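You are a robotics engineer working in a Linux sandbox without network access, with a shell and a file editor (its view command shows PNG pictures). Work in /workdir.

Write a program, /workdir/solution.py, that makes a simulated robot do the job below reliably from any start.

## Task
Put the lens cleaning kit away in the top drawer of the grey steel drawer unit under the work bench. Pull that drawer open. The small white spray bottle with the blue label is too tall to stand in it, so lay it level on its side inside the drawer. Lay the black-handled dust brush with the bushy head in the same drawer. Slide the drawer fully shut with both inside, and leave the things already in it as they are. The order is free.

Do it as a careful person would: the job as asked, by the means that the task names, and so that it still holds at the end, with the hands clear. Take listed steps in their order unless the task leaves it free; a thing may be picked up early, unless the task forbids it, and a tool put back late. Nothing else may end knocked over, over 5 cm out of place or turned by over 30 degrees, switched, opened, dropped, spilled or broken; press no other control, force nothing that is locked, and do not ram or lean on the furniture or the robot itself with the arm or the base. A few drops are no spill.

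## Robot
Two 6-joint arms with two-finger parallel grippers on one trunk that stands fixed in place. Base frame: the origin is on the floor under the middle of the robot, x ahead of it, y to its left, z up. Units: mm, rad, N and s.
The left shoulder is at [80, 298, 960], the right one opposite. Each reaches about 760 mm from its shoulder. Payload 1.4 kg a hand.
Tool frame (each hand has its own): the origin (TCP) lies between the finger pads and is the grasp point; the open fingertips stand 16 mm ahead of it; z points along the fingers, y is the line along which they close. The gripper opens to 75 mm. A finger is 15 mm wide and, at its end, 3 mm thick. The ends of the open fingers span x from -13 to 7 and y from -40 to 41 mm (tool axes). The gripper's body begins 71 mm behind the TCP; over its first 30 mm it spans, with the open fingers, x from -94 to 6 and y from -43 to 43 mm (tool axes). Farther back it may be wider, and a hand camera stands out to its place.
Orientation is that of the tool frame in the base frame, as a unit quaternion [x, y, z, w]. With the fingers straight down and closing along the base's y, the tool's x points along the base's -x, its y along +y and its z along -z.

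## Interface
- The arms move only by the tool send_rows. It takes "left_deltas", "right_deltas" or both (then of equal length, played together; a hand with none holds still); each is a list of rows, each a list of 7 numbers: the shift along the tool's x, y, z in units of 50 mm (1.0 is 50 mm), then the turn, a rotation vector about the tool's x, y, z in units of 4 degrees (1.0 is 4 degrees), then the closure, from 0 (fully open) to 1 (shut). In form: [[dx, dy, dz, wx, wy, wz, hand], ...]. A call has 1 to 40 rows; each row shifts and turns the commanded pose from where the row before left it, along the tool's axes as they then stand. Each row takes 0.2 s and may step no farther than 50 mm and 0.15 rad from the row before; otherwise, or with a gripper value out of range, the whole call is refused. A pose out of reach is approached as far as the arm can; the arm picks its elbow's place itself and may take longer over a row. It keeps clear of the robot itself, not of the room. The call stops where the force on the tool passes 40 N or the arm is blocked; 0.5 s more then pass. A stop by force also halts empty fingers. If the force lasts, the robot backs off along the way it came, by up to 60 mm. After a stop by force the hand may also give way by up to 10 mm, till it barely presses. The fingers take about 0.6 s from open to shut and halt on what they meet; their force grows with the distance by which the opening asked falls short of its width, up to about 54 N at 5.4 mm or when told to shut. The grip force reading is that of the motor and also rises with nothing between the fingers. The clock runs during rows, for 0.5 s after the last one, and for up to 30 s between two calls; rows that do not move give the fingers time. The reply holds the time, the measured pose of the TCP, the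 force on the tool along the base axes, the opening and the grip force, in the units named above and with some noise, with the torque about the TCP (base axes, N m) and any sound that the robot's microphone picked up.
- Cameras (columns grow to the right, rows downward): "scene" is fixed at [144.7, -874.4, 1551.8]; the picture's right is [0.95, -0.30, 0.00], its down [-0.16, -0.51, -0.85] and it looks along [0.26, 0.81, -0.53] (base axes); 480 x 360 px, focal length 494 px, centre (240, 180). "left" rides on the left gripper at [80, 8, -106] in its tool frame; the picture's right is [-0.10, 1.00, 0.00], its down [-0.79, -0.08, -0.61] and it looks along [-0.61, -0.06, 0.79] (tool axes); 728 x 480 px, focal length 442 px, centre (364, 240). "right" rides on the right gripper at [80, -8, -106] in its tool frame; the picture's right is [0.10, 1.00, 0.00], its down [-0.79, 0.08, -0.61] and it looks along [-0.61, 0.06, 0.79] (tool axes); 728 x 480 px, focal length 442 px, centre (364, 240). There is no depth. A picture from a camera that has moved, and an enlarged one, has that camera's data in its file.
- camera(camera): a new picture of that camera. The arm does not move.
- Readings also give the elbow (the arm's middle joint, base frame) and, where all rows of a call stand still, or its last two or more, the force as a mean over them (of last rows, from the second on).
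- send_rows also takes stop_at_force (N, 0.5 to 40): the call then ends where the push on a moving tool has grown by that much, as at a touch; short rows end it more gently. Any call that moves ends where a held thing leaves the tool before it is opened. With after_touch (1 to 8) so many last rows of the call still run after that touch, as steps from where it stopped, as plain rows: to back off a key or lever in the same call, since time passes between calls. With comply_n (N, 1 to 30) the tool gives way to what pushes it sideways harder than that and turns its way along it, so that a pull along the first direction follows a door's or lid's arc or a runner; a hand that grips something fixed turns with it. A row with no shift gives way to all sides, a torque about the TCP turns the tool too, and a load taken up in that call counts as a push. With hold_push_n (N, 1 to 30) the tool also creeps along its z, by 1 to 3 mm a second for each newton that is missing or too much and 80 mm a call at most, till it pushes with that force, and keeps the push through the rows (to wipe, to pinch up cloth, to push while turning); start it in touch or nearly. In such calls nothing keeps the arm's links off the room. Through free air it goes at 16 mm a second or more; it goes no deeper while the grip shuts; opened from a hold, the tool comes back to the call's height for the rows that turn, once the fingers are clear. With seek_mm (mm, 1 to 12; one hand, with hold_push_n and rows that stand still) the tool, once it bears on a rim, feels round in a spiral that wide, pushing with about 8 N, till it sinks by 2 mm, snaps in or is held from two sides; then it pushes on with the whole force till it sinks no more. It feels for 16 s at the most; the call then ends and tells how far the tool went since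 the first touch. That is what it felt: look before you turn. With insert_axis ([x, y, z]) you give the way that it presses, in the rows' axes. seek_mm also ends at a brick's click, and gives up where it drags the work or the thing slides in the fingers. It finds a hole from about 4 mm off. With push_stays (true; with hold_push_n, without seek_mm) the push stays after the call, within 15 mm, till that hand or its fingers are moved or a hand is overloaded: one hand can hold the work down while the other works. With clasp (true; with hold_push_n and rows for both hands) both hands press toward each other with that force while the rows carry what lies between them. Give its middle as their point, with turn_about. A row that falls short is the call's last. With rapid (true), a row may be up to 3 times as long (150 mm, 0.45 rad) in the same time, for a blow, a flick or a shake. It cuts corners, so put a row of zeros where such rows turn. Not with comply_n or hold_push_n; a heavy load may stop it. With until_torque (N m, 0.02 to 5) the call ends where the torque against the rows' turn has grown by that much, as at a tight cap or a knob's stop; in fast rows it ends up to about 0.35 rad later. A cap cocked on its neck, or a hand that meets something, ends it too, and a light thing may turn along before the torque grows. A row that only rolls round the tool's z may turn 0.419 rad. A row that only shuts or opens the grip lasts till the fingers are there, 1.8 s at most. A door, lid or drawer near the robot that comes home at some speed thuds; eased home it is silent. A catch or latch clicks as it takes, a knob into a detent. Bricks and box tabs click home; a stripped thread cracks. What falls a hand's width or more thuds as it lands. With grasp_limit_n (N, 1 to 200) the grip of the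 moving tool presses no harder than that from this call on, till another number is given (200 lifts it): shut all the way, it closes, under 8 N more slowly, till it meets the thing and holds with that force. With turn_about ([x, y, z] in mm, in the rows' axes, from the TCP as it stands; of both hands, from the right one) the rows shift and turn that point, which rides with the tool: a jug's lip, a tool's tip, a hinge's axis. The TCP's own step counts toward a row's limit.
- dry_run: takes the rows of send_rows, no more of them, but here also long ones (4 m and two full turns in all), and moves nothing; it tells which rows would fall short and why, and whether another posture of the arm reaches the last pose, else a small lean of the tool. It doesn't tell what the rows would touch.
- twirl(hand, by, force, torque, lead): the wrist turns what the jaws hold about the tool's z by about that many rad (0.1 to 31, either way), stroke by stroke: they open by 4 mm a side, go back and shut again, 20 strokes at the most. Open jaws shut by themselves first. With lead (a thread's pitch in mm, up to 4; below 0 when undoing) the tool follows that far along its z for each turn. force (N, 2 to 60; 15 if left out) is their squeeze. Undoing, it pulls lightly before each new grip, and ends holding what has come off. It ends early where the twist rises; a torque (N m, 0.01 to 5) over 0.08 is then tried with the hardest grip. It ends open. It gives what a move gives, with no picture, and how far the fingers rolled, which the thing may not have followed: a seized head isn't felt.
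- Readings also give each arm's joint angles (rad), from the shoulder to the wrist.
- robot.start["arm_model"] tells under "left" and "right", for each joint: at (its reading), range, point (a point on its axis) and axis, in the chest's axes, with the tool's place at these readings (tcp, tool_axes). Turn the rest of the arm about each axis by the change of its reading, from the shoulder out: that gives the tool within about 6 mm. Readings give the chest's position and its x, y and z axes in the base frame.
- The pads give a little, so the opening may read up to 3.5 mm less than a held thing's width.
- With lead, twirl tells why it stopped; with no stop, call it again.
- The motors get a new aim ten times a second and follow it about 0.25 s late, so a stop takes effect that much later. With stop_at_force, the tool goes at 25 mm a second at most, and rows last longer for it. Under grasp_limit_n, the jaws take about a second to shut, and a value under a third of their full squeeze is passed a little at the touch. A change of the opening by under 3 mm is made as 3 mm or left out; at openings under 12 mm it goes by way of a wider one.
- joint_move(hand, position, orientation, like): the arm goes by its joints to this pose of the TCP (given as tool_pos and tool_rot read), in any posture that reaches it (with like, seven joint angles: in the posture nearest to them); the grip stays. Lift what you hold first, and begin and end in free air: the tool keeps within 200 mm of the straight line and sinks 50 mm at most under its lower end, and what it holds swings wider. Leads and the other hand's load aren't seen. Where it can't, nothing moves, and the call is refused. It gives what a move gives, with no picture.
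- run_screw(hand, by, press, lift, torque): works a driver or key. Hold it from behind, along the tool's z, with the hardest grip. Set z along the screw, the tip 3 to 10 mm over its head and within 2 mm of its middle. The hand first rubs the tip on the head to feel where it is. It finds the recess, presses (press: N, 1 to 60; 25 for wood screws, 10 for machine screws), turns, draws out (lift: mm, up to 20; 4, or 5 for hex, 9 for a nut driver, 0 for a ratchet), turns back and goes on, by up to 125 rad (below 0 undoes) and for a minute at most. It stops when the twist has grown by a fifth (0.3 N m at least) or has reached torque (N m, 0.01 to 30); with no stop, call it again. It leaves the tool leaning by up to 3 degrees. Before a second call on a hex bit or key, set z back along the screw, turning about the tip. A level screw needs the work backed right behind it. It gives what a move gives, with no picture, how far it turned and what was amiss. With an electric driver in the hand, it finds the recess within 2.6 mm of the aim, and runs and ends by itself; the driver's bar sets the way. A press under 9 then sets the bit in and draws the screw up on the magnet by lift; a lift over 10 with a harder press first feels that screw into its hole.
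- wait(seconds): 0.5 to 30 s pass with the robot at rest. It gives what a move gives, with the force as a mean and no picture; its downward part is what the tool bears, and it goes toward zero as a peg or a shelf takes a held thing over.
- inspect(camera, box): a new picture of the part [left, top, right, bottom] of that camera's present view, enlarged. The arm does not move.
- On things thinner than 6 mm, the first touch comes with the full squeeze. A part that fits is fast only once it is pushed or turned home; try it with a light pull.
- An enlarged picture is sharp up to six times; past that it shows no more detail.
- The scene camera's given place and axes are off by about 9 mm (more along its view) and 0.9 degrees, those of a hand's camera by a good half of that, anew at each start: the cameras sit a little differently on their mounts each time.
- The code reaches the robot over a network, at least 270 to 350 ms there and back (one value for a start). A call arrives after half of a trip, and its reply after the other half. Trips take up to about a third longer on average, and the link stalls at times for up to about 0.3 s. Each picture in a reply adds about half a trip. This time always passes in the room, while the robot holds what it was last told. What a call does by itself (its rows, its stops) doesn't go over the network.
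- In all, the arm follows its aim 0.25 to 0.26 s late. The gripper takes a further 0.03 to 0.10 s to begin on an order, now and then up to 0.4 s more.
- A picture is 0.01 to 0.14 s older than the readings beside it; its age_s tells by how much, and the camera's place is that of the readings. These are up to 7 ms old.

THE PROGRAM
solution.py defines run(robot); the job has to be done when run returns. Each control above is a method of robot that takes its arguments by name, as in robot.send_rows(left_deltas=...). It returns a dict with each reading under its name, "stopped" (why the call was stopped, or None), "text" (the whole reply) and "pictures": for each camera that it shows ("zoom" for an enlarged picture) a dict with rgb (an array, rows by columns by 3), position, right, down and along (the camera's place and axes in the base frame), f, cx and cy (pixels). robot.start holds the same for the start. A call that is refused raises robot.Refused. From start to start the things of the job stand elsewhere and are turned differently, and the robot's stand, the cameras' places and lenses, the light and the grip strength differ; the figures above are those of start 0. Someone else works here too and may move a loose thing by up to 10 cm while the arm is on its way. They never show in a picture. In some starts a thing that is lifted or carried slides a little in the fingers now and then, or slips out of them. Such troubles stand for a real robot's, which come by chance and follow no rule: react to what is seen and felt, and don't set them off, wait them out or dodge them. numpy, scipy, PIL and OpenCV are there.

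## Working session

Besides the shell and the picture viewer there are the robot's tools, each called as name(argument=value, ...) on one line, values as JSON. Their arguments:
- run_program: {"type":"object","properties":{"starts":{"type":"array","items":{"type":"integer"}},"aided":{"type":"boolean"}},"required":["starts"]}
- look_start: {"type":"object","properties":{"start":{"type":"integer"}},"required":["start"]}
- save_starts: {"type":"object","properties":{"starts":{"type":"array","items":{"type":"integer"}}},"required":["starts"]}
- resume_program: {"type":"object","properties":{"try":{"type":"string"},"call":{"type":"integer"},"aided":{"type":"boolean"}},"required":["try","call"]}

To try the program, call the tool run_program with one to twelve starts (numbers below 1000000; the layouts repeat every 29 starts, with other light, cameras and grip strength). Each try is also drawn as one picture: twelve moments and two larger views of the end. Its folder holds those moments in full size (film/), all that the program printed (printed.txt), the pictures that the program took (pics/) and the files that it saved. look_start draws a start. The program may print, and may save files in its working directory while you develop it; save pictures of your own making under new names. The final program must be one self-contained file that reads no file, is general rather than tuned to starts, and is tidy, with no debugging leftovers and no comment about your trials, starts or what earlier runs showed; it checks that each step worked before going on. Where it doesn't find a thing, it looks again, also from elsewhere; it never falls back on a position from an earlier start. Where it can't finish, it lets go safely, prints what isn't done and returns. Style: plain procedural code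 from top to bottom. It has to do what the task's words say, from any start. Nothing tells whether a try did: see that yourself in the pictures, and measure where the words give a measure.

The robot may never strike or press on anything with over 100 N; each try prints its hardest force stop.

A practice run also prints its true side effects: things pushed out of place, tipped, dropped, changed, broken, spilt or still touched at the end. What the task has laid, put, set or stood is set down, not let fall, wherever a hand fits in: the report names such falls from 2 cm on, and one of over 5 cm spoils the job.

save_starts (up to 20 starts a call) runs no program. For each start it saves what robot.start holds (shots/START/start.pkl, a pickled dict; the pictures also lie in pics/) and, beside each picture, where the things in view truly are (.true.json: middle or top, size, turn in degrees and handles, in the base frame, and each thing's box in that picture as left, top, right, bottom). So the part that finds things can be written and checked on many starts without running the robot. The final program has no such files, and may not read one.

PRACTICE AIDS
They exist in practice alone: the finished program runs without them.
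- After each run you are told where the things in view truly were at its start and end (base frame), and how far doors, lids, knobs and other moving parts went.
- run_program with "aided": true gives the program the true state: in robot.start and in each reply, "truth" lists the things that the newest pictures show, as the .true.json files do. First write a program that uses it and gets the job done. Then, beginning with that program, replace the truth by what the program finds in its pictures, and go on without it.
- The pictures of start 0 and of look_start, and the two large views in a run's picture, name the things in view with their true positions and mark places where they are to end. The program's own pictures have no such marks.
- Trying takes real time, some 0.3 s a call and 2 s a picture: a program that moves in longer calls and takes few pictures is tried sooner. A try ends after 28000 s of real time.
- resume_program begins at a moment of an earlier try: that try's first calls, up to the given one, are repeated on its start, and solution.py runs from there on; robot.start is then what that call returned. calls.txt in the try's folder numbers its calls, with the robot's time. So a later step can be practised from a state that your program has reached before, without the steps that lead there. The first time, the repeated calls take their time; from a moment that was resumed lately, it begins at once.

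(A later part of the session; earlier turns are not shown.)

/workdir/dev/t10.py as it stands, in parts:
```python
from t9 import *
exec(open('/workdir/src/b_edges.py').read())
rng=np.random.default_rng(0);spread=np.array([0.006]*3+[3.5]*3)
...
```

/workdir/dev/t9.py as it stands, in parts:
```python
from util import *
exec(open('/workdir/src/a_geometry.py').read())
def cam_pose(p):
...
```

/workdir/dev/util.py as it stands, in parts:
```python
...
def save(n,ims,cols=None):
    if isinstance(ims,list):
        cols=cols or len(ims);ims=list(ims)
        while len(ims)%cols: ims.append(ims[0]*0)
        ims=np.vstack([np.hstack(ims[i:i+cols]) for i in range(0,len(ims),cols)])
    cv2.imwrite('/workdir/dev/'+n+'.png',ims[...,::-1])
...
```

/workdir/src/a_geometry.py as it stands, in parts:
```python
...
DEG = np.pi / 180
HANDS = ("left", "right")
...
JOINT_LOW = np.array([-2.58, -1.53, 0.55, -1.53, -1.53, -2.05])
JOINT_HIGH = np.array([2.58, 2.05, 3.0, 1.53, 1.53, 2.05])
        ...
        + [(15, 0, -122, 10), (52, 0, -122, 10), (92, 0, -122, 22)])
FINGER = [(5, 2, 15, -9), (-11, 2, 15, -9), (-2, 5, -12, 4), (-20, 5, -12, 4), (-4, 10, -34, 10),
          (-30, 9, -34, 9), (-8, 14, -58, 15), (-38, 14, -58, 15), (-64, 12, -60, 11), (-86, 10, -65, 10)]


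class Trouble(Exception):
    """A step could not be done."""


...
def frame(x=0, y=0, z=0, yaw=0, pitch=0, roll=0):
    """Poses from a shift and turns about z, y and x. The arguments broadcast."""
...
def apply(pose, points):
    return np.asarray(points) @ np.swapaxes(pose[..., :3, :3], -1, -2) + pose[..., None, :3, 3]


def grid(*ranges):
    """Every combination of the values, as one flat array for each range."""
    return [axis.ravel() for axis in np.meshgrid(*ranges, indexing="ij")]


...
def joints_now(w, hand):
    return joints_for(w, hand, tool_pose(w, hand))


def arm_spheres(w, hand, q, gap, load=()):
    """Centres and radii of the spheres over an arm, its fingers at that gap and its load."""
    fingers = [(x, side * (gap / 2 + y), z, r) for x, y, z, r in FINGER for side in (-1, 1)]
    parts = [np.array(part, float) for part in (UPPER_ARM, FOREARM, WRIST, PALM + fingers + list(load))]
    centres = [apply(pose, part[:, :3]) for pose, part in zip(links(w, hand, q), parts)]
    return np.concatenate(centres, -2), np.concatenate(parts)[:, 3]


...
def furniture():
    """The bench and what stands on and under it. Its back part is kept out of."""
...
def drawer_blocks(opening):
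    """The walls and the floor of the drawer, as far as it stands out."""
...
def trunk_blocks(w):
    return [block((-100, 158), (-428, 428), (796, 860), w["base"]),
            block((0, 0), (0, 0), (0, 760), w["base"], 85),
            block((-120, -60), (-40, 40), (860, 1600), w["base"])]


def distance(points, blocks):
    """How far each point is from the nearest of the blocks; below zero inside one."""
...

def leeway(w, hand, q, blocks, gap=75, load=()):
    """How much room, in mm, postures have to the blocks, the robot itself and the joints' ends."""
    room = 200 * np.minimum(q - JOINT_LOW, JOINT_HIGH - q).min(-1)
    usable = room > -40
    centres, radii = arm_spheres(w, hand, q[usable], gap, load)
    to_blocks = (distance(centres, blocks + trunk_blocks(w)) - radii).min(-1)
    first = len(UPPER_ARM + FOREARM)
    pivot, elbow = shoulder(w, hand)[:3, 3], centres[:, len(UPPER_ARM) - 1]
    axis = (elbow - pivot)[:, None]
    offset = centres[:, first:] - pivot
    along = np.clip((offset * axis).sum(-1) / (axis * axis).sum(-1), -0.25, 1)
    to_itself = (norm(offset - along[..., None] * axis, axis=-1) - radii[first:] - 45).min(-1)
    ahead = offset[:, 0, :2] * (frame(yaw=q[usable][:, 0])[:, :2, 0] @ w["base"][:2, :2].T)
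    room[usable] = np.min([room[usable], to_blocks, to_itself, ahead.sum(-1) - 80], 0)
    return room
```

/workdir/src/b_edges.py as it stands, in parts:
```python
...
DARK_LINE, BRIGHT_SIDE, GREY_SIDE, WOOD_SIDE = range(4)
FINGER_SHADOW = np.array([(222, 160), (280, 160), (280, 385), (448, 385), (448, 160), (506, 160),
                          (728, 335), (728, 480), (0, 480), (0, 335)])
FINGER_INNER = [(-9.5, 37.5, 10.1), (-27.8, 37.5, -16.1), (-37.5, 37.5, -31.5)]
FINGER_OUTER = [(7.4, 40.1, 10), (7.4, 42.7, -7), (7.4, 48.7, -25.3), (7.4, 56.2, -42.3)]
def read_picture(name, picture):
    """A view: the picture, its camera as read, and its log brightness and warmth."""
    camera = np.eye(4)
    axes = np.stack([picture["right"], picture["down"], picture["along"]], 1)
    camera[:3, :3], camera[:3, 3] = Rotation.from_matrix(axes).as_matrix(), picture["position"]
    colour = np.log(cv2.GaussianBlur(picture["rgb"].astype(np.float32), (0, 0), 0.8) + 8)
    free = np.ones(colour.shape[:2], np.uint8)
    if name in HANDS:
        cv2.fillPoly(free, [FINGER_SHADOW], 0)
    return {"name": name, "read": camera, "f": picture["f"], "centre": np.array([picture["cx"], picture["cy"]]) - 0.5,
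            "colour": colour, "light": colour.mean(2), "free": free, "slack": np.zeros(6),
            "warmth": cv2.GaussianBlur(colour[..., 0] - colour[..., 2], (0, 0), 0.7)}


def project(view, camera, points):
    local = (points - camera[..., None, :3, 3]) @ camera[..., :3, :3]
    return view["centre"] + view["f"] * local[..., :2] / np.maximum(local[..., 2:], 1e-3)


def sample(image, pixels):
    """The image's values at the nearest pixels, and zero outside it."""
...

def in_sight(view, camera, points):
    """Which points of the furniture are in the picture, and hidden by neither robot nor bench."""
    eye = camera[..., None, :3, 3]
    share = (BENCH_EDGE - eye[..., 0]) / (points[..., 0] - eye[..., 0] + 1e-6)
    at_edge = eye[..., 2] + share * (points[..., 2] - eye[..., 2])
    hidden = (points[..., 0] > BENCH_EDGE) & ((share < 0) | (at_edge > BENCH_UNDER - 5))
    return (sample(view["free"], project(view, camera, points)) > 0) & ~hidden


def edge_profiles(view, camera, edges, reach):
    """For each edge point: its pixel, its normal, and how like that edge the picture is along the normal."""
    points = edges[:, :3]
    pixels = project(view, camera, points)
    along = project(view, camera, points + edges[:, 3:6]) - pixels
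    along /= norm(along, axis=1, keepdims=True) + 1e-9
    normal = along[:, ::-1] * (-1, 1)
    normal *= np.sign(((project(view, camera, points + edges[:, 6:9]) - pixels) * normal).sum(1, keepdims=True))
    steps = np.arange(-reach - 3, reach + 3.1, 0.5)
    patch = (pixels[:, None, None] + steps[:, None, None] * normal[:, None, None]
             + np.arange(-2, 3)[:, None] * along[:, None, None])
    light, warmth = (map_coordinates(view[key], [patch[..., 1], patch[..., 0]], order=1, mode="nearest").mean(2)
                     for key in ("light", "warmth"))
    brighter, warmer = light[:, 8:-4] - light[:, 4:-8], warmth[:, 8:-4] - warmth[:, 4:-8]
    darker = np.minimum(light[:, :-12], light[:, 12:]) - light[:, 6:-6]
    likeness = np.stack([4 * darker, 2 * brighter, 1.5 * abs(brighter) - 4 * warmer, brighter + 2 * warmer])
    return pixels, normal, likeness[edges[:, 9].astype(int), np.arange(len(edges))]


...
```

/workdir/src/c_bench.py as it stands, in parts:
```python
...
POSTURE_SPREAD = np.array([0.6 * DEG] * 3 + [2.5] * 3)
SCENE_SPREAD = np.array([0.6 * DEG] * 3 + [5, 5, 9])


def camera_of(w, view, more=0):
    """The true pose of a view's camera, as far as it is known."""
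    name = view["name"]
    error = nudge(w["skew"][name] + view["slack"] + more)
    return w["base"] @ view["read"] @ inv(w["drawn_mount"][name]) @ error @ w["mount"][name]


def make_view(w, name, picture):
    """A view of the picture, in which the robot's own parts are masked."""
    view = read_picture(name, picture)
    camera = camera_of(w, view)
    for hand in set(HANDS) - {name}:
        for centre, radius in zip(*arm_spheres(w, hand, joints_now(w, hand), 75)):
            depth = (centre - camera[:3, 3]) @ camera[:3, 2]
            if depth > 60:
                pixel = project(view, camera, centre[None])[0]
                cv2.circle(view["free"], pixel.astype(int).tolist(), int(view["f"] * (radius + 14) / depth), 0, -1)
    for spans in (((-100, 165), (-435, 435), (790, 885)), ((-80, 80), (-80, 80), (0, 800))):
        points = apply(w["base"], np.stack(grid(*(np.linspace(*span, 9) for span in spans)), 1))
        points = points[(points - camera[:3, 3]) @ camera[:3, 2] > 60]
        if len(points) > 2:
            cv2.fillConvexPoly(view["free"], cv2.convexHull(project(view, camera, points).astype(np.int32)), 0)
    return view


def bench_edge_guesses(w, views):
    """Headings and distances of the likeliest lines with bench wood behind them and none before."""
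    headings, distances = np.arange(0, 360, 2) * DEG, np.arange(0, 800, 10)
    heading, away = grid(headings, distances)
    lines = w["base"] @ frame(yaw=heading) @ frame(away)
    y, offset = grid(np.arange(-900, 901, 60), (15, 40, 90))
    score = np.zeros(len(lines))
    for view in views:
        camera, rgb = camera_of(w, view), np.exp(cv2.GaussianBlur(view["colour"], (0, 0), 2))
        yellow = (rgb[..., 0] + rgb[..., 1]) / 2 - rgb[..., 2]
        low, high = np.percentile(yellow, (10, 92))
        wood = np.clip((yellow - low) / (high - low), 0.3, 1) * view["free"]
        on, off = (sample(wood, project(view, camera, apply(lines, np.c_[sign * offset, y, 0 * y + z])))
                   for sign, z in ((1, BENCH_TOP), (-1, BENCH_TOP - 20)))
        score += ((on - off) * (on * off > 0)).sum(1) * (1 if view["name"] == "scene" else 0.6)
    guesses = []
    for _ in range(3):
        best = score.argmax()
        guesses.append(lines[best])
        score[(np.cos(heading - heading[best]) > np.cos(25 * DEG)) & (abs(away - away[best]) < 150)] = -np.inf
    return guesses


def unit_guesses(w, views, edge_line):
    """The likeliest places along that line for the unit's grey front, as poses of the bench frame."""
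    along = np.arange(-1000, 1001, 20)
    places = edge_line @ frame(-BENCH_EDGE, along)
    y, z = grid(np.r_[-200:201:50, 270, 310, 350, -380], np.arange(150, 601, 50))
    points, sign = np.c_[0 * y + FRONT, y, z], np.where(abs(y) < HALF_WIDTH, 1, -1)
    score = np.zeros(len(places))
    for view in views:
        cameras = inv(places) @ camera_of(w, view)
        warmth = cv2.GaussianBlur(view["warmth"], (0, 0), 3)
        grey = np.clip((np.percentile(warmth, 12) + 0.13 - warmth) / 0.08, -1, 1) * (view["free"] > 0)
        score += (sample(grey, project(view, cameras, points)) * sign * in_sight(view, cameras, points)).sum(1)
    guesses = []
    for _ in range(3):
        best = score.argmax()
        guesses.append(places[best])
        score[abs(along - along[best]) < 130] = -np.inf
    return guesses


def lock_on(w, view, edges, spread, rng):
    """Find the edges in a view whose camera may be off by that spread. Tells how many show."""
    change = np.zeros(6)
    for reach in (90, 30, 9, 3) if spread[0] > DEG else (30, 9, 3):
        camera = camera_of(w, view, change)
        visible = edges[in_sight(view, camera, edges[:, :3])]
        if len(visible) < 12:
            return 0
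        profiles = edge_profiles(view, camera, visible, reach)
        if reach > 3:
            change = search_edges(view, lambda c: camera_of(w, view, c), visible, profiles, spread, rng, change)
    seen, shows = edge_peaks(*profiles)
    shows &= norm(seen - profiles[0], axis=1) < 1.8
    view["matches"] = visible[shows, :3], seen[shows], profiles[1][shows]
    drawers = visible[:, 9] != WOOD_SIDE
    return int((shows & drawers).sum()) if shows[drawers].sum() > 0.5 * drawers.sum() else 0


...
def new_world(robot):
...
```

View /workdir/dev/a.png

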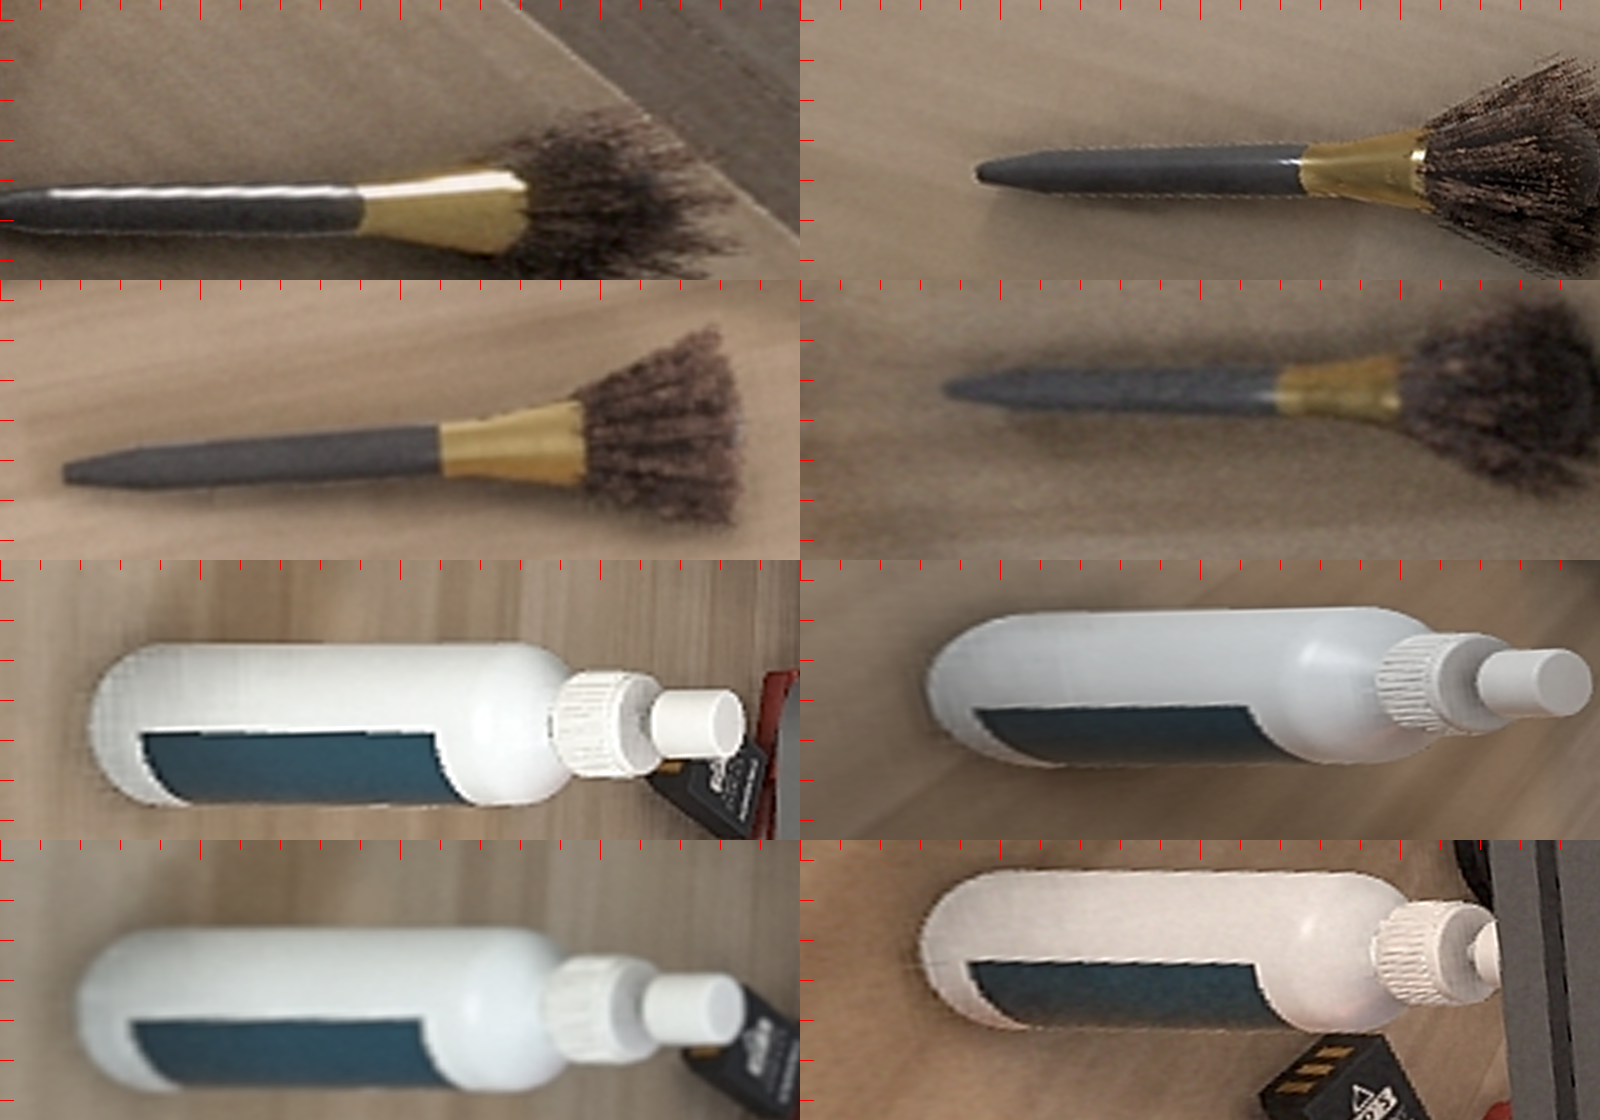

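```bash
cd /workdir; python3 - <<'E'
import re
p='src/a_geometry.py';s=open(p).read()
# things
s=s.replace('''

class Trouble(Exception):''','''
# The things: x runs along each toward its head, from the point where it is gripped.
BOTTLE, BRUSH = "spray bottle", "dust brush"
BOTTLE_FOOT = 64
SPHERES = {BOTTLE: [(-52, 0, 0, 21), (-26, 0, 0, 21), (0, 0, 0, 21), (22, 0, 0, 20), (50, 0, 0, 14), (71, 0, 0, 10)],
           BRUSH: [(x, 0, 0, 8) for x in (-82, -60, -38, -16, 6)] + [(28, 0, 0, 12), (66, 0, 0, 18)]}
LYING_HEIGHT = {BOTTLE: 20, BRUSH: 14}
GRIP_WIDTH = {BOTTLE: (31, 44), BRUSH: (6, 23)}
SQUEEZE = {BOTTLE: 30, BRUSH: 30}


class Trouble(Exception):''')
s=s.replace('''def leeway(w, hand, q, blocks, gap=75, load=()):
    """How much room, in mm, postures have to the blocks, the robot itself and the joints' ends."""
    room = 200 * np.minimum(q - JOINT_LOW, JOINT_HIGH - q).min(-1)
    usable = room > -40
    centres, radii = arm_spheres(w, hand, q[usable], gap, load)
    to_blocks = (distance(centres, blocks + trunk_blocks(w)) - radii).min(-1)
''','''def hidden(eye, points, blocks):
    """Which points lie behind one of the blocks, seen from the eye."""
    behind = False
    for cx, cy, cz, hx, hy, hz, cos, sin, radius in blocks:
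        turn = np.array([[cos, -sin, 0], [sin, cos, 0], [0, 0, 1]])
        start, way = (eye - (cx, cy, cz)) @ turn, (points - eye) @ turn + 1e-9
        half = np.sign(way) * (np.array([hx, hy, hz]) + radius - 2)
        enters, leaves = ((-half - start) / way).max(-1), ((half - start) / way).min(-1)
        behind = behind | (np.maximum(enters, 0) < np.minimum(leaves, 1))
    return behind


def leeway(w, hand, q, blocks, gap=75, load=(), tips=0):
    """How much room, in mm, postures have to the blocks, the robot itself and the joints' ends.

    The fingertips and the load are credited with `tips` mm more than they have.
    """
    room = 200 * np.minimum(q - JOINT_LOW, JOINT_HIGH - q).min(-1)
    usable = room > -40
    centres, radii = arm_spheres(w, hand, q[usable], gap, load)
    credit = tips * (np.arange(len(radii)) >= len(radii) - len(load) - 2 * len(FINGERTIP))
    to_blocks = (distance(centres, blocks + trunk_blocks(w)) - radii + credit).min(-1)
''')
s=s.replace('''FINGER = [(5, 2, 15, -9), (-11, 2, 15, -9), (-2, 5, -12, 4), (-20, 5, -12, 4), (-4, 10, -34, 10),
          (-30, 9, -34, 9), (-8, 14, -58, 15), (-38, 14, -58, 15), (-64, 12, -60, 11), (-86, 10, -65, 10)]
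''','''FINGER = [(-4, 10, -34, 10), (-30, 9, -34, 9), (-8, 14, -58, 15), (-38, 14, -58, 15),
          (-64, 12, -60, 11), (-86, 10, -65, 10)]
FINGERTIP = [(5, 1.5, 14, 2), (-11, 1.5, 14, 2), (3, 3, -10, 4), (-20, 3, -10, 4)]
''')
s=s.replace("for x, y, z, r in FINGER for side","for x, y, z, r in FINGER + FINGERTIP for side")
open(p,'w').write(s)

p='src/b_edges.py';s=open(p).read()
s=s.replace('''FINGER_SHADOW = np.array([(222, 160), (280, 160), (280, 385), (448, 385), (448, 160), (506, 160),
                          (728, 335), (728, 480), (0, 480), (0, 335)])
''','')
s=s.replace('''    free = np.ones(colour.shape[:2], np.uint8)
    if name in HANDS:
        cv2.fillPoly(free, [FINGER_SHADOW], 0)
    return {"name": name, "read": camera, "f": picture["f"], "centre": np.array([picture["cx"], picture["cy"]]) - 0.5,
            "colour": colour, "light": colour.mean(2), "free": free, "slack": np.zeros(6),
''','''    return {"name": name, "read": camera, "f": picture["f"], "centre": np.array([picture["cx"], picture["cy"]]) - 0.5,
            "colour": colour, "light": colour.mean(2), "slack": np.zeros(6),
''')
a=s.index('def in_sight');b=s.index('def edge_profiles')
s=s[:a]+'''def in_sight(view, camera, points, blocks):
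    """Which points are in the picture, and hidden by neither the robot nor the blocks."""
    return (sample(view["free"], project(view, camera, points)) > 0) & ~hidden(camera[..., None, :3, 3], points, blocks)


'''+s[b:]
open(p,'w').write(s)

p='src/c_bench.py';s=open(p).read()
a=s.index('def make_view');b=s.index('def bench_edge_guesses')
s=s[:a]+'''def mask_out(view, camera, points, border=0):
    """Mark the outline of a solid with these points as hiding what is behind it."""
    points = points[(points - camera[:3, 3]) @ camera[:3, 2] > 15]
    if len(points) > 2:
        outline = cv2.convexHull(project(view, camera, points).astype(np.int32))
        cv2.fillConvexPoly(view["free"], outline, 0)
        cv2.polylines(view["free"], [outline], True, 0, 2 * border + 1)


def box_points(*spans):
    return np.stack(grid(*(np.linspace(*span, 9) for span in spans)), 1)


def make_view(w, name, picture):
    """A view of the picture, in which the robot's own parts are masked."""
    view = read_picture(name, picture)
    view["free"] = np.ones(view["light"].shape, np.uint8)
    camera = camera_of(w, view)
    for hand in set(HANDS) - {name}:
        for centre, radius in zip(*arm_spheres(w, hand, joints_now(w, hand), w["now"][hand + "_grip_width"])):
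            mask_out(view, camera, centre + BALL * (radius + 14))
    mask_out(view, camera, apply(w["base"], box_points((-100, 165), (-435, 435), (790, 885))))
    mask_out(view, camera, apply(w["base"], box_points((-80, 80), (-80, 80), (0, 800))))
    if name in HANDS:
        finger = np.array(FINGER_CORNERS) + (0, w["now"][name + "_grip_width"] / 2, 0)
        for part in (finger, finger * (1, -1, 1), box_points((-94, 7), (-55, 55), (-100, -68))):
            mask_out(view, w["mount"][name], part, 6)
    return view


'''+s[b:]
s=s.replace("in_sight(view, cameras, points)","in_sight(view, cameras, points, furniture()[:1])")
s=s.replace("in_sight(view, camera, edges[:, :3])","in_sight(view, camera, edges[:, :3], furniture()[:2] + drawer_blocks(w[\"opening\"]))")
s=s.replace('''SCENE_SPREAD = np.array([0.6 * DEG] * 3 + [5, 5, 9])
''','''SCENE_SPREAD = np.array([0.6 * DEG] * 3 + [5, 5, 9])
FINGER_CORNERS = [(8, 0, 16), (-11, 0, 14), (8, 3, 16), (-11, 3, 14), (-38, 0, -31), (-94, 0, -68), (8, 0, -71),
                  (8, 19, -42), (8, 30, -71), (-94, 22, -71)]
BALL = frame(0, 0, 0, *grid(np.arange(0, 360, 30) * DEG, np.arange(-75, 76, 30) * DEG))[:, :3, 0]
''')
open(p,'w').write(s)
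E
cat > dev/m1.py <<'E'
import sys,time,types;from util import *
for f in('a_geometry','b_edges','c_bench'): exec(open(f'/workdir/src/{f}.py').read())
ims=[]
for s in (56,27,33,40):
    st=start(s);w=new_world(types.SimpleNamespace(start=st))
    for n,p in st['pictures'].items():
        v=make_view(w,n,p);im=big(p,1,0.7);c,_=cv2.findContours(v['free'],cv2.RETR_LIST,cv2.CHAIN_APPROX_NONE);cv2.drawContours(im,c,-1,(0,255,0),1)
        ims.append(cv2.resize(im,(540,360),interpolation=cv2.INTER_AREA))
save('a',ims,3)
E
cd dev; python3 m1.py
```

```text
(no output)
```

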